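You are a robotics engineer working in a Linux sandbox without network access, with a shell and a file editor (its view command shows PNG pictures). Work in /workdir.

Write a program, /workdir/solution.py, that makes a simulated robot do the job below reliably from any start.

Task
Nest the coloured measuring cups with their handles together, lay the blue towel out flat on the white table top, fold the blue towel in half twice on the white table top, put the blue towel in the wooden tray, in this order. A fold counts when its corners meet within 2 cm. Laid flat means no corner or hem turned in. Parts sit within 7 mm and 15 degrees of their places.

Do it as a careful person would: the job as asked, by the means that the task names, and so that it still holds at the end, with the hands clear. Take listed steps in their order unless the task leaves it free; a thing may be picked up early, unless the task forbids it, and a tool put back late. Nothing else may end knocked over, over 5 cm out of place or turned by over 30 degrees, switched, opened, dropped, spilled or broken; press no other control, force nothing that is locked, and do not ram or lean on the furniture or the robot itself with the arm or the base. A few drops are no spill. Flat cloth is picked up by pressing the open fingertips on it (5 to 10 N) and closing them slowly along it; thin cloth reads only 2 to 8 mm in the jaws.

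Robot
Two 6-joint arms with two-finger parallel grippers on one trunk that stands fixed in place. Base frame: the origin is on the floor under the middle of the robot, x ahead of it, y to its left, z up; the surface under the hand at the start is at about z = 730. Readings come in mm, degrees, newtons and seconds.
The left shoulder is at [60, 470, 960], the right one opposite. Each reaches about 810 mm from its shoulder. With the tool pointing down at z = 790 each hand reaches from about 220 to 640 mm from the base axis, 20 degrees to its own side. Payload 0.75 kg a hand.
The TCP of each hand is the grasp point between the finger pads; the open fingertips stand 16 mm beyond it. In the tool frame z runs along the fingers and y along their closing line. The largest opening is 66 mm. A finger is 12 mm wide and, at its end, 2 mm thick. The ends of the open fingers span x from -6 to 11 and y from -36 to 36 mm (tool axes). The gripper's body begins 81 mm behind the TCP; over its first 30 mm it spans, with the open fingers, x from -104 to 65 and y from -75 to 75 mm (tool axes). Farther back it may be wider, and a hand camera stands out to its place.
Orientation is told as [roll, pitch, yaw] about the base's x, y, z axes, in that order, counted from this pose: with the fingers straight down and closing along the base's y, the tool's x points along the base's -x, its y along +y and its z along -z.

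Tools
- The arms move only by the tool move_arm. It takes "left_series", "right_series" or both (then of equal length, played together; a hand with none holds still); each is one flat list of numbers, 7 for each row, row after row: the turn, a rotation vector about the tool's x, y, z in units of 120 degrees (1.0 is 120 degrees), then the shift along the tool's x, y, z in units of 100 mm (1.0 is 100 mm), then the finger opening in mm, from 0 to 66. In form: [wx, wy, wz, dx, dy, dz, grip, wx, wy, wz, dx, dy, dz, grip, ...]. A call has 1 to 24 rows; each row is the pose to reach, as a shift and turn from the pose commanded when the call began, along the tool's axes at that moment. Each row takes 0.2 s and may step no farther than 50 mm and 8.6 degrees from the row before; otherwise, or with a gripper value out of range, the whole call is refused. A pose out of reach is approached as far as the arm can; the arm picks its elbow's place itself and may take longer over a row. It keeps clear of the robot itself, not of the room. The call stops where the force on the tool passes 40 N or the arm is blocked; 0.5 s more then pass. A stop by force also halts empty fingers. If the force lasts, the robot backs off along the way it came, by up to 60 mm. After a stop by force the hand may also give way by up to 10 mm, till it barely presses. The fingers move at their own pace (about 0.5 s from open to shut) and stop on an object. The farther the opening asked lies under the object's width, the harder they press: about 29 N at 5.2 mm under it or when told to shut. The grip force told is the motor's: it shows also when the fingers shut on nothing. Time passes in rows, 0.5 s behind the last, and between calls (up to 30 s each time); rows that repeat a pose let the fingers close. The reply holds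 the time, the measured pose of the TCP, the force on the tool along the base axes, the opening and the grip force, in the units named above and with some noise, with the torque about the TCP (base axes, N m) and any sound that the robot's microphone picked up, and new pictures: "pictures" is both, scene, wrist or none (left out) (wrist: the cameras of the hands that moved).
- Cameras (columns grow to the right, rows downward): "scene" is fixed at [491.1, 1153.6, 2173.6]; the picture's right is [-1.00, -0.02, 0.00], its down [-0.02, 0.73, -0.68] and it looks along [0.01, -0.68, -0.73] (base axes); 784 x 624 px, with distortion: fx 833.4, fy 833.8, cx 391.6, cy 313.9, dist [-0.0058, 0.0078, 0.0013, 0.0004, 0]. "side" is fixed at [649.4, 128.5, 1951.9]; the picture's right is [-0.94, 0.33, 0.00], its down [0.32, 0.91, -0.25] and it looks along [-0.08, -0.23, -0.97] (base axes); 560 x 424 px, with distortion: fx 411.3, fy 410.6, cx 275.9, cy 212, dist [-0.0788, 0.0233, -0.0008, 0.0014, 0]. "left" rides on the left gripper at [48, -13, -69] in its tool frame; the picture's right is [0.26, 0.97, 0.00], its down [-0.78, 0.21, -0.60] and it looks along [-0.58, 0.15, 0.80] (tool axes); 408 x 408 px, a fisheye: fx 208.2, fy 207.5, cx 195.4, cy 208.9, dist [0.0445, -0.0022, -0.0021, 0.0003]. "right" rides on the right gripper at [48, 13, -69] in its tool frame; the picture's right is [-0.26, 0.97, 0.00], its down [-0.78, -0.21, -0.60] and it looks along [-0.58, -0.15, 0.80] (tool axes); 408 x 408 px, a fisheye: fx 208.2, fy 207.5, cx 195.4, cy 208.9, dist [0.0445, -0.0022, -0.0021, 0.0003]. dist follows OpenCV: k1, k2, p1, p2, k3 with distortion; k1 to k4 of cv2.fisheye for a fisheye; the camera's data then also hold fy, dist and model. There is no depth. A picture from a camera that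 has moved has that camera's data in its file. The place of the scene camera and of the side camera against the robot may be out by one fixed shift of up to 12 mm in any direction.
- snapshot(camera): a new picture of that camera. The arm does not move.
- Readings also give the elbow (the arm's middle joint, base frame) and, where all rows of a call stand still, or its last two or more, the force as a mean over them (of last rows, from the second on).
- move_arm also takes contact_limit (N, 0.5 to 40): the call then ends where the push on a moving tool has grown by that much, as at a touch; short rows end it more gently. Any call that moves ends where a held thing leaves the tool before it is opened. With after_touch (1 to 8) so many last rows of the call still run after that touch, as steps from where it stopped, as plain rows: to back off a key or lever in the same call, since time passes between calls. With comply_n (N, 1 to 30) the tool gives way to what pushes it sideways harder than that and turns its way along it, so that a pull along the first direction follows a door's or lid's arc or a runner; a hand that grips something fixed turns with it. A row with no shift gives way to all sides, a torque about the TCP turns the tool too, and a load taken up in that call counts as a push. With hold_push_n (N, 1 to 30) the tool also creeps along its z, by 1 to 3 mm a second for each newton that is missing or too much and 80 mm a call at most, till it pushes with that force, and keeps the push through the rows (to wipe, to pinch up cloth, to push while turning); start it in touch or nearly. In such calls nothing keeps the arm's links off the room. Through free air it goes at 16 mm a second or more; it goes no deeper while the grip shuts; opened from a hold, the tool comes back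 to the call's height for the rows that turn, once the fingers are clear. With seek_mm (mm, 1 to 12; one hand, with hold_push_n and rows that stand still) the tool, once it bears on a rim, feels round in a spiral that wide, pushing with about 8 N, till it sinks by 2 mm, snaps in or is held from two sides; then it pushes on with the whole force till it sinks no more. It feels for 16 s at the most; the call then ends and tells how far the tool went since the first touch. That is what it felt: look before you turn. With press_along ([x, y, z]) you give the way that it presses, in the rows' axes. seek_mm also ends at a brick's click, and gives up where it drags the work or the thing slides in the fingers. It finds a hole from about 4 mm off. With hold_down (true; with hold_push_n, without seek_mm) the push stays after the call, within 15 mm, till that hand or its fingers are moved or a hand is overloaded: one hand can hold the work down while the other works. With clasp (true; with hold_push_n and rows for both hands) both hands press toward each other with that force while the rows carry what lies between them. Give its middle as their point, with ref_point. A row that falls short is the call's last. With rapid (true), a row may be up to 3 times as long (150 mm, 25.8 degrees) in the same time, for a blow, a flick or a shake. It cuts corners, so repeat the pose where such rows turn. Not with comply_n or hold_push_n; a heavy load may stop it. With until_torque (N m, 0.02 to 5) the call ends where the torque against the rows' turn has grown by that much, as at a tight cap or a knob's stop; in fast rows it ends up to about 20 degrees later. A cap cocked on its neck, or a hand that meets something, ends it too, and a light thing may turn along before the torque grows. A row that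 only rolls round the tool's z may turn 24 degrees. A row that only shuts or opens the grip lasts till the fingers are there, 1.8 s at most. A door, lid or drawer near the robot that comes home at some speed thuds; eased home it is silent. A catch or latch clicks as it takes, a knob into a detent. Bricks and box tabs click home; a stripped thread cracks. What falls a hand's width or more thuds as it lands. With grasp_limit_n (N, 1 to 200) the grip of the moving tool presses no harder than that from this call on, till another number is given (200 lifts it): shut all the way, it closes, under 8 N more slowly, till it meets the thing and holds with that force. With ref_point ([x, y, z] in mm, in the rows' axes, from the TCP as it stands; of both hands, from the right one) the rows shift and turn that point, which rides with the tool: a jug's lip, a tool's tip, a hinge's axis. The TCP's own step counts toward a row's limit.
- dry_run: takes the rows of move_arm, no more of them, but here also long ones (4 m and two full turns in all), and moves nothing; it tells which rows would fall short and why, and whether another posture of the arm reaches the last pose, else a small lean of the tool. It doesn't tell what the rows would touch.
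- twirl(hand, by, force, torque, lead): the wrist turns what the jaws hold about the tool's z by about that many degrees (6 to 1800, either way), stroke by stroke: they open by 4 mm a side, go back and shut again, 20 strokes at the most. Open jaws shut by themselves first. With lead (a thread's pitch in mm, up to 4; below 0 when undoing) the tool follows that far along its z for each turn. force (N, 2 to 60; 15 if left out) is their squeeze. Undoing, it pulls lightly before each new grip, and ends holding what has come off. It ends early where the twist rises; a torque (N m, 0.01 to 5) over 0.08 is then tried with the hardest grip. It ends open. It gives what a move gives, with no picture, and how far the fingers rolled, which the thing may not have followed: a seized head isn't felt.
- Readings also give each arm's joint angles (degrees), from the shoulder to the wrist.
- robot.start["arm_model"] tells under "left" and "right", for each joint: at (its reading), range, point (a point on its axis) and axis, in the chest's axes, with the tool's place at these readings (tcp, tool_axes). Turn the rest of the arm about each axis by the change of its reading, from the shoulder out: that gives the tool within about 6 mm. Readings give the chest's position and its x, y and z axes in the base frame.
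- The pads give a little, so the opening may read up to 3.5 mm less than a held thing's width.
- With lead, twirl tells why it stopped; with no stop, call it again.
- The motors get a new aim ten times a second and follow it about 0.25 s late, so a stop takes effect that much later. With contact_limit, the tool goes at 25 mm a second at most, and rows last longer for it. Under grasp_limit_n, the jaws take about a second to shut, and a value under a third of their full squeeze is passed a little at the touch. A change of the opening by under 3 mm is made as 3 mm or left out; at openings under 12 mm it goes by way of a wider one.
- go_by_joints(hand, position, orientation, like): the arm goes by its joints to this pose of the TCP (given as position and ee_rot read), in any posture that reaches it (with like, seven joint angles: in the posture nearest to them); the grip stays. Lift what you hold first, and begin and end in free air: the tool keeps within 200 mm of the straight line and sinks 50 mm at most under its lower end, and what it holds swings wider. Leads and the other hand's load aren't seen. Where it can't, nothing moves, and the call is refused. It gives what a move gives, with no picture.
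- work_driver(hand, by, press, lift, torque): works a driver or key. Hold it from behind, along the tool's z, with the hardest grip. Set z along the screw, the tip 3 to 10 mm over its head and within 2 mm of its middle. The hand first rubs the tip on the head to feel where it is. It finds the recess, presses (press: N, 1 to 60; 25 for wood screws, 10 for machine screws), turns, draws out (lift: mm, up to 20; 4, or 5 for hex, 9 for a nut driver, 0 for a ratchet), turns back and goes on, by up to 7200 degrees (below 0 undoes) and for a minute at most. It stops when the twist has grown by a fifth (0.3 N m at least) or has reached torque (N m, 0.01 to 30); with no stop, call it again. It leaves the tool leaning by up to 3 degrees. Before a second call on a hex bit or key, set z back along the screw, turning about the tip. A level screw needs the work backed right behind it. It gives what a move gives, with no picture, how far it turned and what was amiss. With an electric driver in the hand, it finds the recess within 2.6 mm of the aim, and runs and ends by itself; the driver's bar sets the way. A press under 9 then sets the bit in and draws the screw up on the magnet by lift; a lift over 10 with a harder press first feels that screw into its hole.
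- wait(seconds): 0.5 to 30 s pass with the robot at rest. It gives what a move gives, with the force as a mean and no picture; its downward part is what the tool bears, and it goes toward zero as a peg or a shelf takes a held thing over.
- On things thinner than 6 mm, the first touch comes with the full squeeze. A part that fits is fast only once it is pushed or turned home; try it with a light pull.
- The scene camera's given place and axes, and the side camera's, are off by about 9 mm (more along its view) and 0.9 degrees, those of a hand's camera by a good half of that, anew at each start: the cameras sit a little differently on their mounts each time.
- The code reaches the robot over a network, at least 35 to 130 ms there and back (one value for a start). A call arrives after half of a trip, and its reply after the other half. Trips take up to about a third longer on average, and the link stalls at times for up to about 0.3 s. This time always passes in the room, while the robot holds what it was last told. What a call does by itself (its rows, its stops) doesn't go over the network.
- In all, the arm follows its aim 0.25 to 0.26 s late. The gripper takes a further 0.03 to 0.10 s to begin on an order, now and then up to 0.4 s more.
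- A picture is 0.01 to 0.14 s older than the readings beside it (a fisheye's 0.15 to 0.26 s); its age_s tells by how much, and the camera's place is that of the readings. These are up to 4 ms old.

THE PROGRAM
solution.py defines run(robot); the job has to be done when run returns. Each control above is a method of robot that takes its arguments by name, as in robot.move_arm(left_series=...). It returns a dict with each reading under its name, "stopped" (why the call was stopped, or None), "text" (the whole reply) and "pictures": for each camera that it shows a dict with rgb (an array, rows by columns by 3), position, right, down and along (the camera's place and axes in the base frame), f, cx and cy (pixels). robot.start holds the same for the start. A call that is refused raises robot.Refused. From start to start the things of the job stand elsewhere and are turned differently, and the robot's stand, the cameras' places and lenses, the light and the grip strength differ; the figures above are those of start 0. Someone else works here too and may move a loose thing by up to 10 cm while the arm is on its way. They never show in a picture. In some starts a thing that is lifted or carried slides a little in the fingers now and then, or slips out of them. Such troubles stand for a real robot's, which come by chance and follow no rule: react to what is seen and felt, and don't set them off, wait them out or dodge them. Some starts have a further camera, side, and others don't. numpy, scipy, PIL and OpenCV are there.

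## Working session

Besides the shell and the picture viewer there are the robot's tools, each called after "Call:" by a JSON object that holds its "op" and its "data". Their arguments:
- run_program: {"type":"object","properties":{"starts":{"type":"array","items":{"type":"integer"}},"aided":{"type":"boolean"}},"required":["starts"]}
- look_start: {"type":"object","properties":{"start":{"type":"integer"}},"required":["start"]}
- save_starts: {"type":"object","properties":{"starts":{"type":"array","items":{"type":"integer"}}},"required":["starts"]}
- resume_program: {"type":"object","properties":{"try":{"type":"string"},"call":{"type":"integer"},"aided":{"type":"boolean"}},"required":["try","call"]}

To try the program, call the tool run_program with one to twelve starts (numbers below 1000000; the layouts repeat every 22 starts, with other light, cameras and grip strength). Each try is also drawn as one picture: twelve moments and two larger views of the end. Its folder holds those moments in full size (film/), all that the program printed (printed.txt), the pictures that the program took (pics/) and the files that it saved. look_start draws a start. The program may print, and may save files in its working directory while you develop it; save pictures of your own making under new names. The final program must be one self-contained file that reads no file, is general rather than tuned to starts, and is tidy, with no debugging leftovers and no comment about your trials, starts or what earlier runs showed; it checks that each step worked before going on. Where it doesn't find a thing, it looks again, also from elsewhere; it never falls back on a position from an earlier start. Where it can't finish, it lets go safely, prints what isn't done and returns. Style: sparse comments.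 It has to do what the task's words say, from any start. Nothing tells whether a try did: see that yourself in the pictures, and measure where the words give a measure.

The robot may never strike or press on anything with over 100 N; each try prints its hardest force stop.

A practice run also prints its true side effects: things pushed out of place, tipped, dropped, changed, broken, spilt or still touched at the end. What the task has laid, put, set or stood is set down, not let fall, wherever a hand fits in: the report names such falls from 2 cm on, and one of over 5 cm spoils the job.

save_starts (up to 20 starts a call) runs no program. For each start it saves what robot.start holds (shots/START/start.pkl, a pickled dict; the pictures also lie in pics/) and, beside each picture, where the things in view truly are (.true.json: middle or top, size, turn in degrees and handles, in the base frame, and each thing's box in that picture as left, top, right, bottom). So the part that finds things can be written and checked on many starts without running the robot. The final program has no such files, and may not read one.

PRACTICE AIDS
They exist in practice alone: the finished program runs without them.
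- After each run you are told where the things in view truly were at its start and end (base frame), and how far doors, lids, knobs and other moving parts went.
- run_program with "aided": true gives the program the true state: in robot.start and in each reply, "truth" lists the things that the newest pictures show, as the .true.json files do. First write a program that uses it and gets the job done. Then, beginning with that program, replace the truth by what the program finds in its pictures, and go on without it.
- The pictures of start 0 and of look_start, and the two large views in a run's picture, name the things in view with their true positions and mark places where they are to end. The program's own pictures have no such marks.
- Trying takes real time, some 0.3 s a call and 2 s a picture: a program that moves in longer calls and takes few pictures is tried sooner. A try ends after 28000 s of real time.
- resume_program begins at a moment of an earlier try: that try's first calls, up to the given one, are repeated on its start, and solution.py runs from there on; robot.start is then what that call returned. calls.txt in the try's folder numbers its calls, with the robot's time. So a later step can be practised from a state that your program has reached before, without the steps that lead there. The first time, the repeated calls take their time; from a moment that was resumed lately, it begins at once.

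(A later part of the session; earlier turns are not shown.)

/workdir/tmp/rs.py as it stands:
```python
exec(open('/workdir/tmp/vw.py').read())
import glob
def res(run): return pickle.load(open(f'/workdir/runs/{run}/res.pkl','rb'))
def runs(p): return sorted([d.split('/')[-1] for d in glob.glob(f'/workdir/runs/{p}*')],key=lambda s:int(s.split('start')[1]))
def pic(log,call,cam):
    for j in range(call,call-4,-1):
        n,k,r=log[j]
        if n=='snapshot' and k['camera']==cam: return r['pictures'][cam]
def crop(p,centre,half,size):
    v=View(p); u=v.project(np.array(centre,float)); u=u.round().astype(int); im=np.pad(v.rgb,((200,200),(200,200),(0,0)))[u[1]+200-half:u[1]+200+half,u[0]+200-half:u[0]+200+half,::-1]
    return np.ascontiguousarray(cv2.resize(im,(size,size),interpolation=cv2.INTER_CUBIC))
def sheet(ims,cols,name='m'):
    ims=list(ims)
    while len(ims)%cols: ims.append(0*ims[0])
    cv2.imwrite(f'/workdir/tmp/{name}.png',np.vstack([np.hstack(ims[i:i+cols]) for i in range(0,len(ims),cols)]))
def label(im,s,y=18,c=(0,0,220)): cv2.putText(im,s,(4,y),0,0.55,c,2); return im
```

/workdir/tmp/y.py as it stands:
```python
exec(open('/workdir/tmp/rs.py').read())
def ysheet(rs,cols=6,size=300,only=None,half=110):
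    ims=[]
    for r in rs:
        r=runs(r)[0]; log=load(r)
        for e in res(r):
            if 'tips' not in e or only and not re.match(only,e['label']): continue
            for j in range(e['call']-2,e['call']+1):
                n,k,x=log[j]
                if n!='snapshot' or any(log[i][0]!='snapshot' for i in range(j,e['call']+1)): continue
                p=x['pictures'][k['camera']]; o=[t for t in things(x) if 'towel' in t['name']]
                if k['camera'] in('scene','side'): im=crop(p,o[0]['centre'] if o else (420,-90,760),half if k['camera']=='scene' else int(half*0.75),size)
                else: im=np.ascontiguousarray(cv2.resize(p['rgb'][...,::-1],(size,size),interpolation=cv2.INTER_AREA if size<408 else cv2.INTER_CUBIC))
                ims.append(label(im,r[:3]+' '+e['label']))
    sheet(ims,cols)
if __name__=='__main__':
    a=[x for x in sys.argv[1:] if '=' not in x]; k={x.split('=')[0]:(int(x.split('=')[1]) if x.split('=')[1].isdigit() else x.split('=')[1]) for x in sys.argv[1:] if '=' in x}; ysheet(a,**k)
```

```bash
cd /workdir; python3 tmp/f1.py 074_ 2>&1 | cut -c1-200; python3 tmp/y.py 074_start79 074_start80 074_start83 074_start88 cols=6 size=300 only='uclosed|taken|landed|stowed|closeup'
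```

```text
== 77 584 skew (-3, 5.5) flat z [5. 1. 1. 1.] flaw [1 1 6 5]
   crease shifts [-1. -3.] stripe -7.0 ends [[314.0, -70.0], [549.0, -54.0]] mid err [-5, 0]
   half held [-22.  19.] trail [-34.   2.] z [3. 1. 1. 1.]
== 77 767 skew (-3, 5.5) flat z [7. 4. 1. 1.] flaw [5 8 2 1]
   crease shifts [ 0. -2.] stripe -7.0 ends [[314.0, -70.0], [557.0, -63.0]] mid err [-5, 0]
   half held [-37.  48.] trail [-32.   4.] z [8. 1. 1. 1.]
    ! move stopped: stopped in row 4 (right hand): the held thing left the t
== 78 644 skew (-3, 5.5) flat z [ 6.  1.  1. 13.] flaw [ 0  5  4 12]
   crease shifts [2. 0.] stripe 7.0 ends [[297.0, -65.0], [547.0, -77.0]] mid err [0, 2]
   half held [-29.   7.] trail [-49.  -8.] z [9. 2. 1. 1.]
== 79 533 skew (-3, 5.5) flat z [2. 3. 1. 2.] flaw [1 1 6 6]
   crease shifts [-2. -1.] stripe -7.0 ends [[312.0, -111.0], [553.0, -139.0]] mid err [-7, 2]
   half held [-5.  6.] trail [-5.  1.] z [3. 1. 2. 1.]
    bite    trail in-out [-4.  4. -1.] z [2. 1.] x [593. 590.] held from tip in/out [45. 53.] w [2.6, 2.6]
    uhang   trail in-out [-13. -11.  -6.] z [47. 41.] x [329. 314.] held from tip in/out [43. 49.] w [2.6, 3.0]
    uland   trail in-out [-26. -11.   0.] z [1. 1.] x [391. 363.] held from tip in/out [43. 48.] w [2.6, 3.0]
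    umid    trail in-out [-16. -13.   1.] z [1. 2.] x [397. 378.] held from tip in/out [42. 49.] w [2.6, 3.0]
    upeek   109 [[0, 0, 1], [-18, -12, 2], [28, -8, 91], [35, -1, 97]] at [406.   3.]  est [390.   2.] ahead 6
    uclosed  43 [[0, 0, 1], [-18, -12, 2], [1, -17, 35], [6, -9, 38]] at [406.   3.] [2.6, 3.0] 
    scan     22 [[0, 0, 1], [-17, -13, 1], [-11, -12, 3], [-7, -6, 8]] at [402.   6.]  
    taken    22 [[0, 0, 2], [-19, -10, 1], [-13, -11, 3], [-8, -5, 9]] at [408.   4.] [65.9, 11.8] 
    landed   36 [[0, 0, 8], [-19, -13, 7], [-16, -11, 8], [16, -8, 14]] at [ 550. -469.] [65.9, 11.5] 
    stowed   36 [[0, 0, 8], [-19, -13, 7], [-16, -11, 8], [16, -8, 14]] at [ 550. -469.]  
== 79 856 skew (-3, 5.5) flat z [2. 1. 1. 1.] flaw [1 1 6 1]
   crease shifts [-0. -0.] stripe -7.0 ends [[313.0, -105.0], [558.0, -133.0]] mid err [-4, 2]
   half held [-17.   6.] trail [-20.  -5.] z [4. 9. 1. 2.]
== 80 475 skew (-1.5, 3.5) flat z [ 1.  1. 14.  1.] flaw [2 1 7 5]
   crease shifts [3. 0.] stripe 7.0 ends [[306.0, -74.0], [542.0, -90.0]] mid err [1, 9]
   half held [-7.  3.] trail [  5. -13.] z [ 2.  1. 16.  1.]
    bite    trail in-out [ 14.   1. -15.] z [16.  1.] x [566. 580.] held from tip in/out [43. 45.] w [3.2, 2.2]
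    uhang   trail in-out [-24.  14.  -7.] z [50. 43.] x [345. 325.] held from tip in/out [43. 44.] w [2.9, 2.5]
    uland   trail in-out [-24.  22.   0.] z [1. 1.] x [380. 362.] held from tip in/out [43. 44.] w [2.9, 2.5]
    umid    trail in-out [-24.  18.   2.] z [1. 3.] x [394. 375.] held from tip in/out [42. 44.] w [2.9, 2.5]
    upeek   110 [[0, 0, 1], [-23, 20, 3], [36, -2, 86], [46, 3, 88]] at [403.   5.]  est [388.  26.] ahead -12
    uclosed  43 [[0, 0, 1], [-21, 19, 4], [-2, 11, 27], [10, 17, 33]] at [403.   6.] [2.9, 2.9] 
    scan     30 [[0, 0, 1], [-22, 19, 4], [-15, 13, 6], [-8, 18, 7]] at [401.  10.]  
    taken    29 [[0, 0, 1], [-20, 21, 2], [-12, 15, 6], [-6, 18, 7]] at [410.   5.] [65.5, 12.2] 
    landed   63 [[0, 0, 7], [-3, 0, 10], [16, -1, 10], [57, 18, 13]] at [ 441. -354.] [65.5, 11.2] 
    stowed   63 [[0, 0, 7], [-3, 0, 10], [16, -1, 10], [57, 18, 13]] at [ 441. -354.]  
    ! move stopped: stopped in row 3 (right hand): the held thing left the t
== 81 544 skew (-1.5, 3.5) flat z [1. 1. 1. 6.] flaw [6 4 3 1]
   crease shifts [1. 1.] stripe 7.0 ends [[292.0, -57.0], [535.0, -73.0]] mid err [1, 6]
   half held [-2.  1.] trail [-4. -5.] z [4. 1. 2. 1.]
    bite    trail in-out [ 4.  3. -1.] z [2. 1.] x [571. 576.] held from tip in/out [21. 52.] w [3.7, 2.1]
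    uhang   trail in-out [-22.  -2.  -5.] z [51. 46.] x [350. 328.] held from tip in/out [19. 50.] w [3.4, 1.9]
    uland   trail in-out [-22.  -4.   0.] z [1. 1.] x [387. 365.] held from tip in/out [20. 49.] w [3.4, 1.9]
    umid    trail in-out [-19.  -6.   9.] z [ 1. 10.] x [397. 377.] held from tip in/out [20. 49.] w [3.4, 1.9]
    upeek    99 [[0, 0, 1], [-18, -5, 10], [51, -23, 54], [36, -6, 93]] at [405.  14.]  est [393.  18.] ahead 0
    ! move stopped: stopped in row 2 (right hand): the held thing left the t
    taken    51 [[0, 0, 1], [-19, -2, 1], [29, -17, 4], [-4, 1, 3]] at [413.  14.] [66.0, 11.6] 
    landed   60 [[0, 0, 7], [-20, -5, 9], [39, -16, 10], [19, 4, 27]] at [ 594. -372.] [66.0, 11.2] 
    stowed   60 [[0, 0, 7], [-20, -4, 8], [39, -15, 11], [19, 6, 26]] at [ 593. -372.]  
== 83 608 skew (-3, 5.5) flat z [2. 1. 1. 1.] flaw [2 5 2 2]
   crease shifts [-0. -2.] stripe -7.0 ends [[292.0, -69.0], [541.0, -77.0]] mid err [-6, 0]
   half held [-1.  1.] trail [-0.  6.] z [6. 1. 2. 1.]
    bite    trail in-out [-6. -2. -1.] z [2. 1.] x [592. 586.] held from tip in/out [52. 57.] w [2.5, 2.2]
    uhang   trail in-out [-30. -14.  -8.] z [48. 40.] x [349. 317.] held from tip in/out [49. 54.] w [2.5, 2.2]
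    uland   trail in-out [-30. -13.   0.] z [1. 1.] x [389. 357.] held from tip in/out [49. 53.] w [2.5, 2.2]
    umid    trail in-out [-19. -14.  -3.] z [4. 1.] x [399. 377.] held from tip in/out [49. 54.] w [2.5, 2.2]
    upeek   108 [[0, 0, 4], [-20, -12, 1], [37, -16, 88], [35, -15, 94]] at [408.  26.]  est [387.  26.] ahead -3
    uclosed  44 [[0, 0, 2], [-19, -13, 1], [2, -5, 32], [0, -4, 39]] at [406.  31.] [2.5, 2.9] 
    scan     24 [[0, 0, 2], [-19, -14, 1], [-8, -3, 5], [-11, -1, 7]] at [402.  35.]  
    taken    25 [[0, 0, 2], [-22, -12, 1], [-11, -2, 5], [-14, 1, 7]] at [417.  31.] [65.9, 11.9] 
    landed   42 [[0, 0, 8], [-19, -17, 7], [3, 0, 11], [16, 5, 13]] at [ 625. -429.] [65.9, 11.2] 
    stowed   42 [[0, 0, 8], [-19, -17, 7], [3, 0, 11], [16, 5, 13]] at [ 625. -429.]  
== 84 616 skew (-1.5, 3.5) flat z [ 1.  1.  1. 21.] flaw [1 2 9 8]
   crease shifts [1. 0.] stripe 7.0 ends [[314.0, -46.0], [563.0, -68.0]] mid err [4, 2]
   half held [-11.   4.] trail [-43.  42.] z [1. 1. 1. 1.]
    bite    trail in-out [-54.  27.   0.] z [1. 1.] x [590. 545.] held from tip in/out [43. 41.] w [3.8, 2.8]
    uhang   trail in-out [-39. -29.  25.] z [34. 59.] x [337. 292.] held from tip in/out [42. 41.] w [2.8, 2.8]
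    uland   trail in-out [-17. -29.  23.] z [ 2. 25.] x [361. 337.] held from tip in/out [42. 41.] w [2.8, 2.8]
    umid    trail in-out [ 27. -30.  23.] z [ 4. 27.] x [379. 397.] held from tip in/out [41. 41.] w [2.8, 2.8]
    upeek    94 [[0, 0, 4], [24, -32, 27], [48, 4, 85], [52, 11, 81]] at [386.  -3.]  est [386.  -3.] ahead 0
    uclosed  39 [[0, 0, 2], [19, -32, 14], [18, -14, 34], [20, -10, 30]] at [385.  -2.] [4.5, 2.8] 
    scan     31 [[0, 0, 4], [13, -24, 18], [9, -10, 24], [11, -4, 20]] at [363.   3.]  
    taken    27 [[0, 0, 3], [8, -23, 16], [4, -10, 19], [14, -6, 13]] at [364.   1.] [65.8, 13.5] 
    landed   47 [[0, 0, 8], [14, -17, 29], [25, -9, 15], [46, -7, 11]] at [ 553. -466.] [65.8, 12.8] 
    stowed   47 [[0, 0, 8], [13, -17, 28], [25, -8, 15], [46, -7, 11]] at [ 553. -466.]  
== 85 598 skew (-1.5, 3.5) flat z [2. 3. 1. 3.] flaw [7 2 0 5]
   crease shifts [-1. -1.] stripe -7.0 ends [[291.0, -69.0], [540.0, -84.0]] mid err [-5, 2]
   half held [1. 0.] trail [ 4. -0.] z [4. 1. 3. 1.]
    ! the crease did not come between the fingers
    ! the crease did not come between the fingers
    ! the crease did not come between the fingers
    ! a pinch missed the towel
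== 86 657 skew (-1.5, 3.5) flat z [ 1.  1.  1. 13.] flaw [0 3 7 3]
   crease shifts [ 1. -0.] stripe 7.0 ends [[295.0, -66.0], [543.0, -77.0]] mid err [3, 3]
   half held [-21.   6.] trail [-39.   7.] z [2. 2. 1. 1.]
    ! move stopped: stopped in row 6 (right hand): the held thing left the t
== 86 851 skew (-3, 5.5) flat z [ 1.  1.  1. 10.] flaw [4 3 7 4]
   crease shifts [3. 0.] stripe 7.0 ends [[307.0, -53.0], [557.0, -67.0]] mid err [2, 7]
   half held [-35.   4.] trail [-33. -27.] z [3. 1. 1. 1.]
== 88 515 skew (-3, 5.5) flat z [1. 1. 1. 1.] flaw [3 2 0 5]
   crease shifts [-2. -0.] stripe -7.0 ends [[286.0, -68.0], [535.0, -81.0]] mid err [-5, 2]
   half held [-3. 10.] trail [-5.  3.] z [6. 7. 2. 1.]
    bite    trail in-out [-5.  2. -1.] z [2. 1.] x [589. 585.] held from tip in/out [44. 48.] w [3.2, 2.9]
    uhang   trail in-out [-1. -9.  0.] z [39. 39.] x [328. 325.] held from tip in/out [42. 46.] w [2.7, 3.1]
    uland   trail in-out [-5. -2.  0.] z [1. 1.] x [375. 370.] held from tip in/out [42. 45.] w [2.7, 3.1]
    umid    trail in-out [-10.  -6.   0.] z [1. 1.] x [388. 377.] held from tip in/out [41. 46.] w [2.6, 2.9]
    upeek   108 [[0, 0, 1], [-10, -6, 1], [39, 6, 85], [47, 12, 91]] at [394.  -4.]  est [392.  -2.] ahead 11
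    uclosed  45 [[0, 0, 1], [-11, -6, 1], [9, -10, 29], [18, -5, 36]] at [401.  -3.] [3.1, 3.0] 
    scan     18 [[0, 0, 1], [-10, -6, 1], [-4, -11, 14], [1, -3, 12]] at [386.   2.]  
    taken    16 [[0, 0, 1], [-10, -5, 1], [-6, -10, 13], [1, -7, 11]] at [399.   0.] [66.0, 5.5] 
    landed   30 [[0, 0, 7], [-9, -2, 7], [9, 0, 18], [19, 3, 16]] at [ 657. -452.] [66.0, 3.6] 
    stowed   39 [[0, 0, 7], [-9, -2, 7], [8, 1, 18], [29, -1, 14]] at [ 657. -452.]  
== 88 823 skew (-1.5, 3.5) flat z [1. 6. 1. 1.] flaw [4 1 2 6]
   crease shifts [1. 2.] stripe 7.0 ends [[302.0, -74.0], [535.0, -87.0]] mid err [1, 8]
   half held [1. 4.] trail [7. 3.] z [2. 1. 2. 1.]
    bite    trail in-out [ 1. -6. -1.] z [2. 1.] x [591. 590.] held from tip in/out [41. 52.] w [3.4, 2.9]
    uhang   trail in-out [ -2.  -5. -14.] z [52. 38.] x [328. 325.] held from tip in/out [40. 49.] w [2.5, 2.9]
    uland   trail in-out [-23.  -6.  -1.] z [2. 1.] x [390. 366.] held from tip in/out [40. 47.] w [2.5, 2.9]
    umid    trail in-out [-41. -18.  -2.] z [3. 1.] x [418. 374.] held from tip in/out [38. 48.] w [2.5, 2.7]
    upeek   111 [[0, 0, 3], [-39, -16, 1], [9, -7, 87], [12, -3, 98]] at [423.  -3.]  est [388.  -6.] ahead 15
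    uclosed  46 [[0, 0, 4], [-40, -16, 1], [-22, -29, 30], [-18, -22, 40]] at [429.  -2.] [3.9, 2.7] 
    scan     49 [[0, 0, 3], [-40, -19, 1], [-37, -31, 3], [-40, -28, 5]] at [410.   9.]  
```

View /workdir/tmp/m.png

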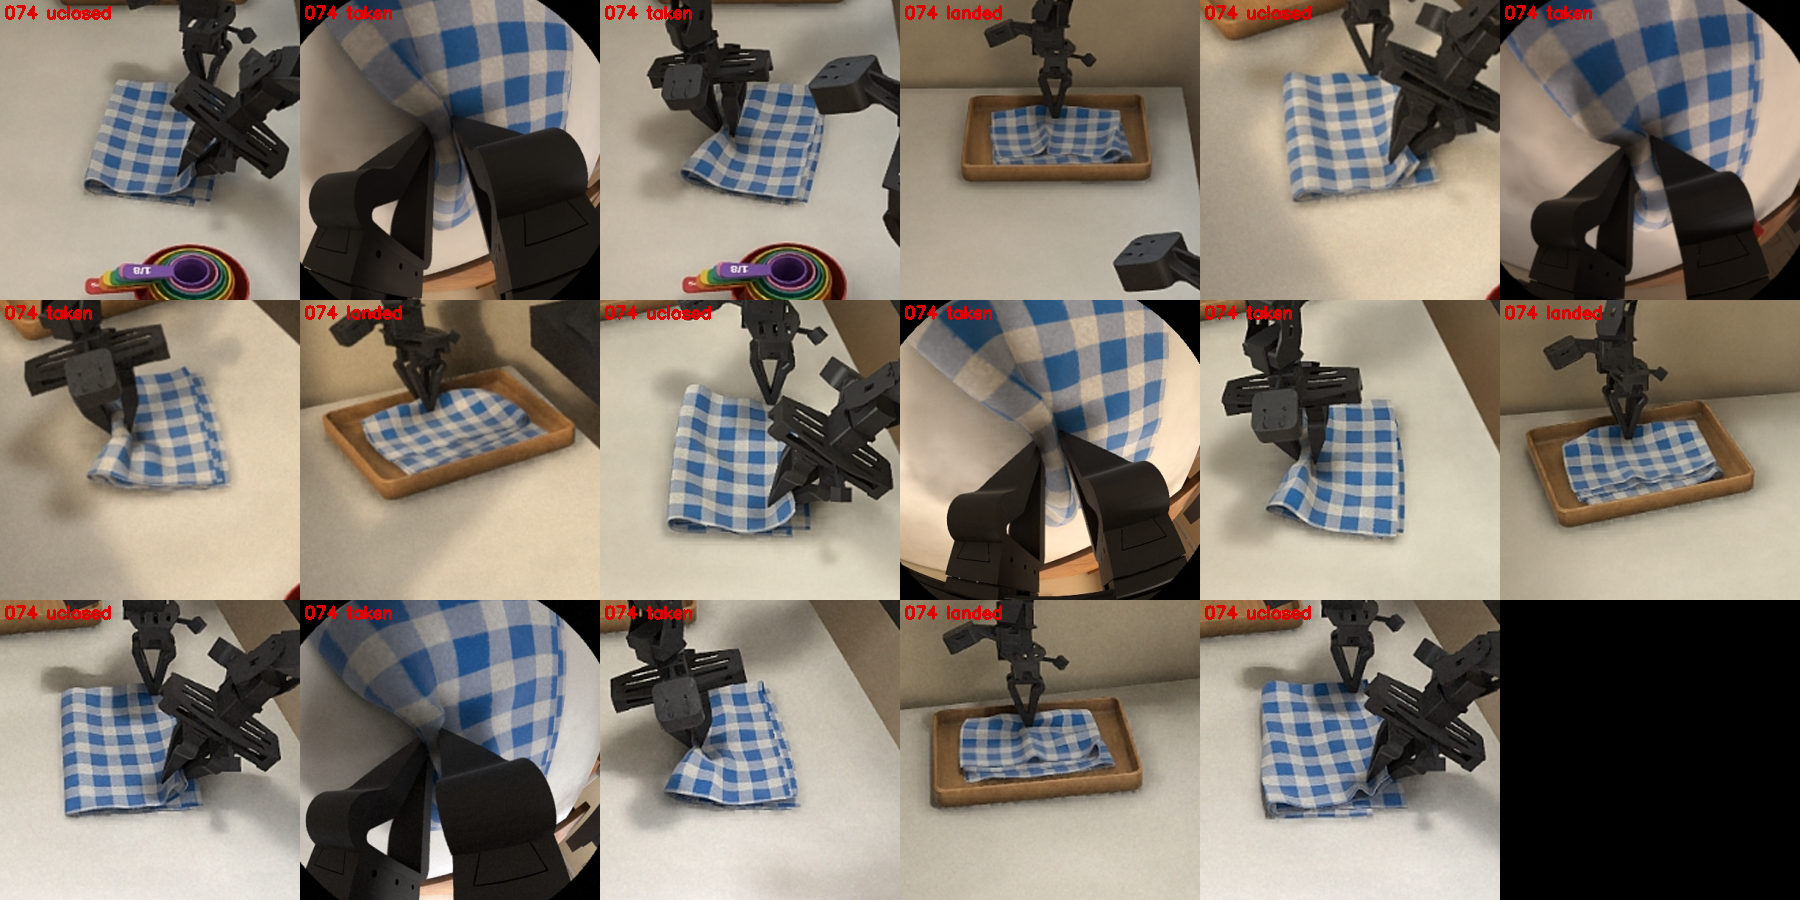

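```bash
cd /workdir; ls runs | tail -30; for r in runs/06[5-9]* runs/07[0-3]*; do echo "== $r"; grep -a -v '^ ' $r/printed.txt | tail -9 | cut -c1-230; done; ls tmp/q; cat tmp/q/1[789]*
```

```text
057_start72
058_start72
059_start72
060_start72
061_start72
062_start72
063_start72
064_start72
065_start72
066_start72
067_start72
068_start72
069_start72
070_start72
071_start72
072_start72
073_start69
073_start76
074_start77
074_start78
074_start79
074_start80
074_start81
074_start82
074_start83
074_start84
074_start85
074_start86
074_start87
074_start88
== runs/065_start72
back 659 [[208, 5, 25], [210, 8, 25], [181, 272, 1], [200, 300, 1]] [65.7, 2.8]
bitten 665 [[209, 6, 33], [210, 12, 37], [182, 269, 1], [201, 295, 1]] [3.3, 2.8]
uhang 674 q 295 q3 295 [[-10, 11, 332], [-2, 13, 333], [11, -24, 41], [-16, -34, 55]] top 1067.0 [2.6, 2.8]
span 166.36795913739996 [array([ 4. , -7.8,  0.8]), array([-3.4, -2.4, -2.8])]
ulaid 680 q 214 q3 214 [[46, 11, 158], [47, 11, 159], [-94, -22, 1], [-99, -39, 15]] top 890.0 [2.6, 2.8]
low [[372.0, 14.0, 731.0], [367.0, -3.0, 745.0]] hands [array([529.,  18., 865.]), array([ 529., -149.,  867.])]
closed 688 q 39 q3 39 [[-7, -3, 33], [-4, -2, 36], [11, 5, 1], [-4, -2, 6]] top 766.0 [3.1, 2.8]
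quarter 693 q 37 q3 37 [[-13, -5, 1], [-9, -3, 6], [21, 9, 1], [5, 1, 4]] top 751.0 [13.9, 13.8]
clock 9224 9423
== runs/066_start72
lean 0
taken 719 q 14 [[361, 28, 9], [361, 27, 10], [363, 34, 1], [356, 26, 10]] tips [[295, 329, 253], [442, -162, 3]] [65.8, 6.2] top 768.0
h60 722 q 14 [[361, 35, 9], [360, 33, 10], [362, 42, 1], [356, 33, 10]] tips [[296, 329, 253], [441, -142, 61]] [65.8, 2.4] top 799.0
h120 725 q 13 [[360, 20, 8], [359, 18, 9], [361, 26, 1], [355, 17, 9]] tips [[296, 329, 254], [438, -117, 121]] [65.8, 2.4] top 853.0
hang 728 q 42 [[387, -68, 13], [378, -53, 18], [399, -89, 11], [388, -84, 17]] tips [[295, 329, 254], [431, -64, 235]] [65.8, 2.4] top 968.0
over 737 q 35 [[296, -509, 23], [285, -493, 30], [311, -516, 25], [297, -519, 29]] tips [[295, 329, 254], [290, -467, 248]] [65.8, 2.2] top 979.0
land 744 q 23 [[289, -510, 8], [292, -522, 17], [301, -524, 7], [304, -527, 14]] tips [[295, 329, 255], [495, -483, 19]] [65.8, 2.8] top 776.0
free 749 q 23 [[289, -510, 8], [292, -522, 17], [302, -524, 7], [304, -527, 14]] tips [[295, 329, 255], [515, -485, 107]] [65.8, 19.7] top 776.0
clock 9726 51
== runs/067_start72
lean 36
taken 720 q 16 [[363, 22, 10], [364, 18, 11], [362, 29, 1], [357, 19, 12]] tips [[296, 329, 253], [483, -72, 6]] [65.8, 2.9] top 778.0
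drag0 726 q 15 [[413, -6, 9], [412, -9, 11], [418, -1, 1], [407, -5, 11]] tips [[295, 329, 254], [449, -140, 63]] [65.8, 2.4] top 811.0
drag1 730 q 14 [[466, -72, 9], [463, -74, 10], [473, -71, 1], [462, -69, 10]] tips [[295, 329, 254], [438, -214, 63]] [65.8, 2.4] top 809.0
drag2 733 q 15 [[476, -179, 9], [473, -181, 10], [483, -179, 1], [472, -175, 11]] tips [[295, 329, 254], [426, -314, 64]] [65.8, 2.4] top 810.0
drag3 737 q 14 [[484, -294, 7], [479, -301, 8], [490, -295, 1], [481, -288, 7]] tips [[295, 329, 254], [415, -430, 65]] [65.8, 2.4] top 811.0
drag4 740 q 25 [[487, -384, 16], [484, -398, 15], [486, -376, 12], [476, -375, 22]] tips [[295, 329, 254], [412, -530, 17]] [65.8, 2.6] top 770.0
free 746 q 24 [[487, -383, 16], [484, -397, 15], [486, -376, 11], [476, -375, 22]] tips [[295, 329, 254], [408, -551, 103]] [65.8, 19.6] top 770.0
clock 360 468
== runs/068_start72
released 11 664 q 511 [[329, -340, 1], [285, 92, 1], [582, 103, 1], [548, -295, 1]] tips [[492, 91, 234], [511, -261, 105]] [66.0, 50.4] top 753.0
ironed 682 q 513 [[326, -356, 1], [303, 65, 1], [595, 80, 1], [600, -336, 1]] tips [[492, 91, 234], [521, -255, 3]] [66.0, 65.5] top 742.0
after 684 q 513 [[326, -356, 1], [303, 64, 1], [595, 80, 1], [600, -336, 1]] tips [[492, 92, 234], [523, -258, 49]] [66.0, 65.8] top 742.0
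c 685 q 513 [[326, -356, 1], [303, 64, 1], [595, 80, 1], [600, -336, 1]] tips [[492, 92, 234], [523, -258, 87]] [66.0, 65.8] top 742.0
held 705 q 482 [[364, -359, 1], [321, 39, 1], [619, 50, 1], [587, -322, 102]] tips [[493, 92, 233], [573, -303, 77]] [66.0, 2.5] top 835.0
released 30 714 q 484 [[365, -359, 3], [321, 39, 1], [618, 53, 1], [602, -343, 10]] tips [[492, 92, 233], [571, -302, 105]] [66.0, 49.7] top 757.0
ironed 732 q 479 [[382, -360, 16], [338, -1, 1], [632, 29, 1], [631, -379, 12]] tips [[492, 92, 233], [582, -314, 4]] [66.0, 65.7] top 759.0
after 734 q 480 [[382, -360, 16], [339, -2, 1], [633, 28, 1], [629, -384, 10]] tips [[492, 92, 233], [582, -318, 49]] [66.0, 66.0] top 755.0
clock 665 851
== runs/069_start72
pressed 642 q 506 [[247, -266, 1], [277, 132, 1], [571, 122, 1], [543, -279, 10]] tips [[492, 91, 233], [535, -268, 2]] [66.0, 2.6] top 747.0
patted 644 q 506 [[247, -266, 1], [277, 132, 1], [571, 122, 1], [542, -281, 10]] tips [[492, 91, 233], [534, -270, 42]] [66.0, 2.6] top 747.0
held 662 q 516 [[244, -262, 1], [282, 121, 73], [528, 169, 1], [540, -265, 10]] tips [[303, 104, 77], [532, -269, 167]] [2.9, 2.6] top 828.0
released 30 674 q 514 [[245, -263, 1], [233, 134, 10], [519, 172, 1], [540, -262, 10]] tips [[277, 102, 47], [532, -269, 167]] [58.1, 2.6] top 744.0
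held 690 q 518 [[249, -272, 1], [259, 129, 57], [484, 190, 1], [541, -240, 10]] tips [[265, 118, 77], [532, -269, 167]] [2.8, 2.6] top 817.0

<run_path>.Trouble: move stopped: out of reach

clock 1066 1216
== runs/070_start72
(np.float64(81.02414617662575), np.float64(7.610286737380769)) [[362.0, -29.0], [356.0, -241.0], [498.0, -255.0], [512.0, -41.0]]
False
stowed 741 q 41 [[509, -378, 26], [514, -416, 12], [512, -378, 10], [505, -378, 23]] tips [[297, 329, 253], [503, -479, 275]] [66.0, 65.8] top 767.0
bite {'w': [3.3, 2.6], 'tips': [array([520.7,  10.2, 741. ]), array([378.4, -14.1, 800.3])]} [[547.0, 41.0, 760.0], [549.0, 32.0, 767.0], [590.0, -246.0, 731.0], [566.0, -223.0, 731.0]]
upeek {'guess': array([385.,  10., 730.]), 'corner': array([385.9, -28.5, 730. ]), 'ahead': np.float64(3.0), 'tips': [array([441.3, -41.5, 789.8]), array([ 392.3, -202.1,  797.8])]} [[427.0, -6.0, 812.0], [439.0, -7.0, 818.0], [37
uclosed {'w': [3.4, 2.6], 'tips': [array([415.4, -72.8, 738.9]), array([ 378.9, -234.9,  739.3])]} [[399.0, -37.0, 760.0], [406.0, -37.0, 764.0], [390.0, -34.0, 731.0], [390.0, -48.0, 745.0]]
taken {'w': [66.0, 2.3], 'tips': [array([296.9, 329.1, 982. ]), array([ 477.4, -149. ,  734.5])]} [[355.0, -29.0, 748.0], [369.0, -35.0, 741.0], [356.0, -28.0, 731.0], [355.0, -40.0, 744.0]]
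landed {'w': [66.0, 2.3], 'tips': [array([296.7, 329.2, 982.7]), array([ 412.1, -533. ,  754.8])]} [[509.0, -378.0, 756.0], [513.0, -416.0, 742.0], [512.0, -378.0, 741.0], [505.0, -378.0, 753.0]]
clock 1970 2307
== runs/071_start72
before 704 q 18 [[367, -33, 18], [371, -31, 16], [368, -32, 1], [367, -44, 14]] tips [[298, 329, 254], [491, -248, 233]] [66.0, 65.6] top 755.0
rubbed 718 q 18 [[357, -32, 18], [366, -41, 13], [358, -31, 1], [357, -43, 14]] tips [[295, 330, 254], [478, -149, 2]] [66.0, 14.4] top 764.0
taken 721 q 19 [[357, -32, 18], [367, -43, 12], [358, -31, 1], [357, -43, 14]] tips [[295, 330, 254], [478, -148, 3]] [66.0, 4.1] top 764.0
dragged 724 q 26 [[417, -34, 17], [438, -47, 8], [419, -33, 1], [415, -43, 14]] tips [[295, 330, 254], [525, -148, 66]] [66.0, 2.3] top 812.0
free 731 q 27 [[415, -33, 17], [437, -46, 8], [417, -33, 1], [415, -43, 14]] tips [[295, 330, 254], [565, -153, 96]] [66.0, 24.3] top 761.0
clock 2714 2785
== runs/072_start72
before 704 q 18 [[367, -33, 18], [371, -31, 16], [368, -32, 1], [367, -44, 14]] tips [[298, 328, 254], [491, -248, 232]] [66.0, 65.6] top 755.0
rubbed 717 q 18 [[376, -33, 18], [383, -32, 16], [376, -32, 1], [374, -44, 14]] tips [[296, 330, 253], [468, -148, 3]] [66.0, 12.7] top 764.0
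taken 720 q 18 [[376, -33, 18], [383, -32, 16], [376, -32, 1], [375, -44, 14]] tips [[295, 330, 253], [468, -148, 3]] [66.0, 7.8] top 763.0
dragged 724 q 12 [[442, -34, 8], [450, -36, 9], [446, -35, 1], [439, -39, 7]] tips [[295, 330, 253], [517, -148, 62]] [66.0, 3.4] top 814.0
free 731 q 12 [[439, -33, 9], [448, -37, 9], [442, -34, 1], [436, -39, 8]] tips [[295, 331, 254], [553, -153, 94]] [66.0, 24.4] top 762.0
clock 2858 2944
== runs/073_start69
N481/0 t r F78 F85 r !nch_missed_t !_stopped:_st F146 !_stopped:_st t t r r r r F6 P8+ h9- t t r r r F15 P9- TIMEOUT
== runs/073_start76
N341/0 t t t t t r r r !nch_missed_t r r r F108 r F6 P5+ h11+ q25+ s39-- t t t !_stopped:_st t t TIMEOUT
01.done
02.done
03.done
06.done
07.done
08.done
10.done
11.done
13.done
14.done
15.done
16.done
17.done
18.done
19.done
# 055_start72 427
T.finish1(); ch=T.scan(); T.ab('half'); say(ch.flaws(*SIZES[1]),ch.rectangle()[:,:2].round().tolist())
T.fold_again(ch.rectangle()); ch=T.scan(); T.ab('quarter'); say(ch.flaws(*SIZES[2]),ch.rectangle()[:,:2].round().tolist()); T.shot('quarter','scene')
T.stow(ch.rectangle()); say(T.stowed()); T.ab('stowed'); T.shot('end','scene','right')
for e in RES: e['label'] in('upeek','bite','uclosed','taken','landed') and say(e['label'],{k:v for k,v in e.items() if k in('guess','corner','ahead','tips','w')},e['o'] and carry(T.G,e['o']['own_corners']).round().tolist())
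# 070_start72 492
T.grabtest(36,56,2,8)
# 070_start72 492
T.grabtest(46,66,3,8)
```

```bash
cd /workdir; cat dev/devlib.py; cat tmp/dry2.py; grep -a '^##' runs/074_start82/dbg.txt | cut -c1-60; grep -av '^##' runs/074_start82/dbg.txt | cut -c1-200 | head -70
```

```text
import pickle, time, copy
np.set_printoptions(precision=1, suppress=True, linewidth=200)
say=print
_dbg=[]
def print(*a,**k):
    if 'View' in globals() and not _dbg and QUIET: _dbg.append(open('dbg.txt','w'))
    say(*a,**(dict(file=_dbg[0],flush=True) if _dbg else {}))
QUIET=False
class Timeout(BaseException): pass
class Rec:
    limit=1e9
    def __init__(s, robot):
        s.rig=None; s.base=0; s.robot=robot; s.start=robot.start; s.Refused=robot.Refused; s.log=[('start',{},robot.start)]; s.last=robot.start; s.t=robot.start.get('t',0)
    def __getattr__(s,name):
        f=getattr(s.robot,name)
        def g(**kw):
            if s.t>s.limit: raise Timeout()
            t0=time.time(); r=f(**kw); r['wall']=time.time()-t0; r['arms']=copy.deepcopy([a.__dict__ for a in s.rig.arms]) if s.rig else None; s.log.append((name,kw,r)); s.last=r; s.t=r.get('t',s.t); r.get('stopped') and print('STOP',r['stopped'][:60]); return r
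        return g
    def save(s): print('wall',round(sum(r.get('wall',0) for _,_,r in s.log[1:])),'pics',round(sum(r.get('wall',0) for n,_,r in s.log[1:] if n=='snapshot')),'sim',round(s.t-s.start['t'])); pickle.dump(s.log,open('log.pkl','wb'))
def towel_truth(rec,cam='side'):
    r=rec.snapshot(camera=cam)
    for o in r.get('truth',[]) if isinstance(r.get('truth'),list) else r.get('truth',{}).get('things',[]):
        if 'towel' in o['name']: return o
def things(r):
    t=r.get('truth',[]); return t['things'] if isinstance(t,dict) else t
def true_cups(truth):
    out={}
    D=[120,90,82,70,61,52,39]
    for o in truth:
        if 'measure' in o['name']:
            i=int(np.argmin([abs(o['size'][1]-d) for d in D])); a=math.radians(o['yaw'])
            out[i]=np.array([o['centre'][0]-25*math.cos(a),o['centre'][1]-25*math.sin(a),o['yaw'],*o['foot_top_z'],o['tilt']])
    return out
def keep(obj,name='state.pkl'):
    rig=obj.rig; rb=rig.robot; rig.robot=None
    d=dict(arms=[a.__dict__ for a in rig.arms],cups=[{k:v for k,v in c.__dict__.items() if k not in('pinches','stations')} for c in obj.cups],bare=obj.bare)
    pickle.dump(d,open(name,'wb')); rig.robot=rb
def restore(rec,path):
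    d=pickle.load(open(path,'rb'))
    rig=Rig.__new__(Rig); rig.robot=rec; rig.stopped=None; rig.arms=[]
    for a in d['arms']:
        arm=Arm.__new__(Arm); arm.__dict__.update(a); rig.arms.append(arm)
    rig.left,rig.right=rig.arms; rec.rig=rig
    return rig,d
def gauge(run):
    d=pickle.load(open(f'/workdir/runs/{run}/survey.pkl','rb')); s=int(run.split('start')[1])%22
    import json,glob
    tr={}
    for f in glob.glob(f'/workdir/shots/{s}/pics/*.true.json'):
        t=json.load(open(f)); tr.update(true_cups(t['things'] if isinstance(t,dict) else t))
    ks=[k for k in tr if d['cups'][k]['pose'] is not None]
    A=np.array([tr[k][:2] for k in ks]); B=np.array([d['cups'][k]['pose'][:2,3] for k in ks])
    a,b=A-A.mean(0),B-B.mean(0); th=math.atan2((a[:,0]*b[:,1]-a[:,1]*b[:,0]).sum(),(a*b).sum())
    G=pose((0,0,0),turn(UP*math.degrees(th))); G[:2,3]=B.mean(0)-G[:2,:2]@A.mean(0)
    return G
def tw(rec,G,label='',cam='side'):
    o=towel_truth(rec,cam)
    if o is None: print(label,'towel not in view'); return None
    c=carry(G,o['own_corners']); print(label,'call',len(rec.log)-1+rec.base,c.round().astype(int).tolist(),'open',o['lies_open'],'top',o['top_z'],{k:v for k,v in o.items() if k not in('name','centre','corners','top_z','own_corners','lies_open','box')} or ''); return c
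def resume(rec,run,call):
    """call: number in calls.txt of that run"""
    log=pickle.load(open(f'/workdir/runs/{run}/log.pkl','rb'))
    total=int(open(f'/workdir/runs/{run}/calls.txt').read().strip().split('\n')[-1].split()[0]); i=call-(total-(len(log)-1)); assert i>0
    rig=Rig.__new__(Rig); rig.robot=rec; rig.stopped=None; rig.arms=[]
    for a in log[i][2]['arms']:
        arm=Arm.__new__(Arm); arm.__dict__.update(a); rig.arms.append(arm)
    rig.left,rig.right=rig.arms; rec.rig=rig; rec.base=call
    if 'left_width' in log[i][2]: rig.note(log[i][2])
    return rig
def report(rig): print('   ',*[f'{a.name} {tip_of(a.tool())} err {a.tool()[:3,3]-a.wanted()[:3,3]} w {a.width} g {a.squeeze} f {a.force};' for a in rig.arms])
def shots(rig,*names):
    rig.note(rig.robot.wait(seconds=0.5))
    for n in names: rig.robot.snapshot(camera=n)
def meets(c): print('   meet 0-3',(c[0]-c[3]).round(),'1-2',(c[1]-c[2]).round(),'0-1',(c[0]-c[1]).round(),'3-2',(c[3]-c[2]).round())
def spread4(c): return round(max(norm(a-b) for a in c for b in c))
def truth_of(rec):
    for n,k,r in rec.log[::-1]:
        for o in things(r):
            if 'towel' in o['name']:
                c=np.array(o['own_corners']); d=lambda i,j:round(norm(c[i]-c[j]))
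                return f"open {o['lies_open']} top {o['top_z']} sides {d(0,1),d(1,2),d(2,3),d(3,0)} diag {d(0,2),d(1,3)} {c.astype(int).tolist()}"
        if n=='snapshot': break
    return ''

def truth_towel(rec):
    for n,k,r in rec.log[::-1][:12]:
        for o in things(r):
            if 'towel' in o['name']: return o
def flaw(o):
    """how far each own corner is from the best fitting true rectangle"""
    c=np.array(o['own_corners'])[:,:2]; best=None
    for m in (1,-1):
        A=np.array([[-215,-146*m],[215,-146*m],[215,146*m],[-215,146*m]],float); w=np.ones(4)
        for _ in range(12):
            a,b=A-w@A/w.sum(),c-w@c/w.sum(); th=math.atan2((w*(a[:,0]*b[:,1]-a[:,1]*b[:,0])).sum(),(w[:,None]*a*b).sum())
            e=norm(a@turn(UP*math.degrees(th))[:2,:2].T-b); w=1/(9+e**2)
        if best is None or e.sum()<best.sum(): best=e
    order=sorted(range(4),key=lambda k:(c[k,0]>c[:,0].mean(),-c[k,1]))
    return best[order].round().astype(int)
RES=[]
def probe(rig,label,*cams):
    rec=rig.robot
    if not hasattr(rec,'log'): return
    if cams!=('scene',): rig.note(rec.wait(seconds=0.5))
    for c in cams: rec.snapshot(camera=c)
    note(rec,label,w=[a.width for a in rig.arms],sq=[a.squeeze for a in rig.arms],tips=[tip_of(a.tool()) for a in rig.arms])
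def note(rec,label,**k):
    o=None
    for n,kw,r in rec.log[::-1]:
        if n!='snapshot' or o is not None: break
        o=next((x for x in things(r) if 'towel' in x['name']),None)
    RES.append(dict(label=label,call=len(rec.log)-1,t=rec.t,o=o,**k))
exec(open('/workdir/tmp/vw.py').read())
log=load('025_start0'); base=[r for n,k,r in log if 'left_width' in r][-1]
from scipy.spatial import ConvexHull
from scipy.optimize import nnls
PARTS=[np.vstack([finger_points(50,-1),finger_points(50,1)])[[0,1,2,3,44,45,46,47,48,49,50,51,92,93,94,95]],np.array([[x,y,z] for x in (35,68) for y in (-32,32) for z in (-58,-100)],float),
  np.array([[x,side*y,z] for x,y in ((-104,10),(-60,45),(0,75),(35,55),(65,10)) for side in (-1,1) for z in (-81,-111)],float),np.array([45*heading(a)+UP*z for a in range(0,360,45) for z in (-111,-230)])]
def hulld(A,B):
    M=np.vstack([np.c_[A.T,-B.T],1e3*np.r_[np.ones(len(A)),np.zeros(len(B))],1e3*np.r_[np.zeros(len(A)),np.ones(len(B))]]); M[:3]-=np.outer(A.mean(0),np.r_[np.ones(len(A)),-np.ones(len(B))])
    return nnls(M,np.r_[0,0,0,1e3,1e3])[1]
def apart(A,B):
    if min(norm(carry(A,(0,0,z))-carry(B,(0,0,z))) for z in (0,-100,-200))>330: return 120
    return min(hulld(carry(A,a),carry(B,b)) for a in PARTS for b in PARTS)
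def cupgap(T,cups):
    P=carry(T,HAND); return round(min(np.maximum(norm((P-p)[:,:2])-r,P[:,2]-c.foot-c.height).min() for c in cups for p,r in zip(*c.footprint())))
class FR(Rig):
    def __init__(s):
        s.arms=[mkarm(a) for a in copy.deepcopy(log[-1][2]['arms'])]; s.left,s.right=s.arms; s.left.offset=np.zeros(3); s.right.offset=np.zeros(3); s.stopped=None; s.robot=s; s.t=0; s.close={}; s.gap={}
    def wait(s,seconds): s.t+=seconds
    def note(s,r): pass
    def look(s,*a): s.t+=1; return [None]*len(a)
    def send(s,aims,grips=None,landed=False,**k):
        for arm,qs in aims.items():
            Q=np.array([arm.aim]+list(qs)); st=np.abs(np.diff(Q,axis=0)).max()
            for q in qs:
                T=arm.tool(q); w=T[:3,3]-200*T[:3,2]
                if clearance(T)<0 or (w[0]<165 and w[2]<1050 and abs(w[1])<380) or q[4]<12 or st>14 or arm.room(q)<1 or (s.tw.heights is not None and s.tw.touches(T) and s.label!='stow') or (arm is s.right and w[1]<s.tw.tray[1,3]-150): print('     !',s.label,arm.name,'tip',tip_of(T).round(),'wrist',w.round(),'q',q.round(),'step',round(st),'touch',s.tw.touches(T)); break
            s.gap[s.label]=min(s.gap.get(s.label,99),*[cupgap(arm.tool(q),s.tw.cups) for q in qs])
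            arm.aim=qs[-1]; arm.q=arm.goal.copy()
            if grips and arm in grips: arm.grip=grips[arm][-1]
            arm.width=max(arm.grip,3); arm.squeeze=8
        s.t+=0.7+0.2*len(qs)
        d=min(apart(*[a.tool(aims[a][k] if a in aims else a.q) for a in s.arms]) for k in range(len(qs))); s.close[s.label]=min(s.close.get(s.label,999),round(d))
class C:
    def __init__(s,p,inw,sq=True): s.tip=s.apex=at(p,TABLE); s.inward=inw; s.square=sq; s.blunt=2; s.angle=90

class FC:
    mask=np.ones(MAP.shape[:2],np.uint8); corners=[]; views=[]; shade=None
    def bites(s,c,o): return [(c.tip+11*heading(c.inward+45*k)+30*heading(c.inward-45*k),c.inward+45*k) for k in (1,-1)]
    def hem(s,a,b): return 0.9
    def edge(s,*a): return 0
    def rectangle(s): return s.box
note=probe=lambda *a,**k:None
QUIET=False; _p=say
def print(*a,**k): (a and str(a[0]).startswith('     !')) and _p(*a)
mosaic=lambda *a:(None,None); dark_stripe=lambda *a:6.5
def rect(m,ang,across,along):
    d,n=heading(ang),heading(ang+90); return np.array([m-across/2*d+along/2*n,m-across/2*d-along/2*n,m+across/2*d-along/2*n,m+across/2*d+along/2*n])
ALL='all' in sys.argv
cases=[(255,(420,240),(555,-499,-3)),(205,(410,280),(493,-441,8)),(255,(410,180),(458,-545,1)),(255,(520,180),(458,-545,1)),(155,(450,230),(431,-489,11)),(205,(410,280),(369,-520,5)),(205,(410,280),(484,-560,-6))]
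for near,nest,tray in cases:
    rig=FR(); cups=[Cup(*k) for k in CUP_KINDS]
    for i,c in enumerate(cups): c.foot=TABLE+4*i; c.pose=standing(*nest,30,c.foot)
    tw_=Towel(rig,cups); rig.tw=tw_; tw_.near=near; tw_.tray=standing(*tray,736); find_tray=lambda v:standing(*tray,736); rig.label='tray'
    tw_.look_at_tray(); S=tw_.site(); _p('==',near,nest,tray,'mid',tw_.middle,'site',S); out=[]
    ch=FC(); Chart=lambda v,*a:ch
    def do(label,f):
        rig.label='scan'; tw_.scan(); rig.label=label; t=rig.t
        try: r=f(); out.append(f"{label}:{round(rig.t-t)}"+('' if r in (None,True) else 'NO'))
        except Trouble as e: _p('  ',label,'TROUBLE',e)
    y=tw_.middle
    for L in (290,490)[:2*ALL]:
        hanging_length=lambda *a:L
        ch.corners=[C((350,20),-90),C((310,y-100),10)]; do(f'double{L}',lambda:tw_.double_over(ch))
    def rough(a,b):
        g=tw_.corner_grips(ch,dict(zip(rig.arms,(a,b))),b.tip-a.tip)
        if g is None: return False
        tw_.pinch(g); tw_.lay_roughly(b.tip-a.tip)
    do('rough1',lambda:rough(C((520,y+245),-118,False),C((285,y-106),11)))
    do('rough2',lambda:rough(C((285,y+86),-11),C((520,y-255),118,False)))
    m,ang=S; b=rect(m,ang,285,423)
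    do('near',lambda:tw_.lay_flat((C(b[0],ang-45),C(b[1],ang+45))))
    do('far',lambda:rough(C(b[3],ang-135),C(b[2],ang+135)))
    do('views',lambda:bool(tw_.corner_views(b)))
    do('pat',lambda:tw_.pat(b))
    ch.box=b; do('fold1',lambda:tw_.fold_once(ch))
    pl=at((352,min(-135,tw_.lane[1]-260)),TABLE); do('fold2',lambda:tw_.fold_again(rect(pl+107*heading(FIRST_WAY),FIRST_WAY,212,290)))
    c=np.array([385,min(10,tw_.lane[1]-100),TABLE]); do('stow',lambda:tw_.stow(rect(c+69*heading(SECOND_WAY)-106*heading(SECOND_WAY+90),SECOND_WAY,138,212)))
    _p('  ',*out); _p('   apart',{k:v for k,v in rig.close.items() if v<100},'cups',{k:v for k,v in rig.gap.items() if v<40})
red left 22 [-0.5  1.4  1.1] [390. 230.]
  grasp [-1.2  0.1 -0.5] [-1.  -0.6 -0.7]
  held 30 [ 2.8 -0.5 -4.8] [-2.9  1.3 -6.3] 1.3
orange right 22 [-1.  -0.5  0.6] [240.  14.]
  grasp [0.4 1.  0.4] [ 1.  -0.6 -0.3]
missed the orange cup
orange right 0 [ 43.7 -73.3   2. ] [254.  28.]
orange right 22 [-0.1 -1.6 -1.1] [240.  14.]
  grasp [0.8 0.5 0.3] [ 0.9  0.5 -1.3]
  held 37 [1.9 1.1 0.1] [-1.6 -2.1  0.7] 1.5
move stopped: out of reach
the orange cup is not in its place
the orange cup is not to be seen
the orange cup is not in its place
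the orange cup is not to be seen
the orange cup is not in its place
the orange cup is not to be seen
the orange cup is not in its place
the orange cup is not to be seen
the orange cup is not in its place
the orange cup is not to be seen
the orange cup is not in its place
the orange cup is not to be seen
the orange cup is not in its place
the orange cup is not to be seen
the orange cup is not in its place
the orange cup is not to be seen
the orange cup is not in its place
the orange cup is not to be seen
the orange cup is not in its place
the orange cup is not to be seen
the orange cup is not in its place
the orange cup is not to be seen
the orange cup is not in its place
the orange cup is not to be seen
orange left 0 [2.5 7.1 1.4] nest
  grasp [-0.1  0.4  0.3] [-0.3  1.  -0. ]
  held 9 [-0.9  1.7  1.9] [ 1.  -0.6  0.2] 4.0
the orange cup is not in the hand
the orange cup is not in its place
the orange cup is not to be seen
orange left 0 [ 0.2 -2.4 -1. ] nest
  grasp [ 0.3 -0.  -0.1] [0.6 0.8 0.7]
  held 16 [ 4.3 -4.9 -1.8] [-0.3  1.6  8.9] 1.1
the nest is not in its place
the orange cup is not in its place
the orange cup is not to be seen
the orange cup is not in its place
the orange cup is not to be seen
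the orange cup is not in its place
the orange cup is not to be seen
the orange cup is not in its place
Not done (the cups are not nested): nesting the cups; spreading, folding and stowing the towel; the last check of the cups
wall 1347 pics 190 sim 1229
```

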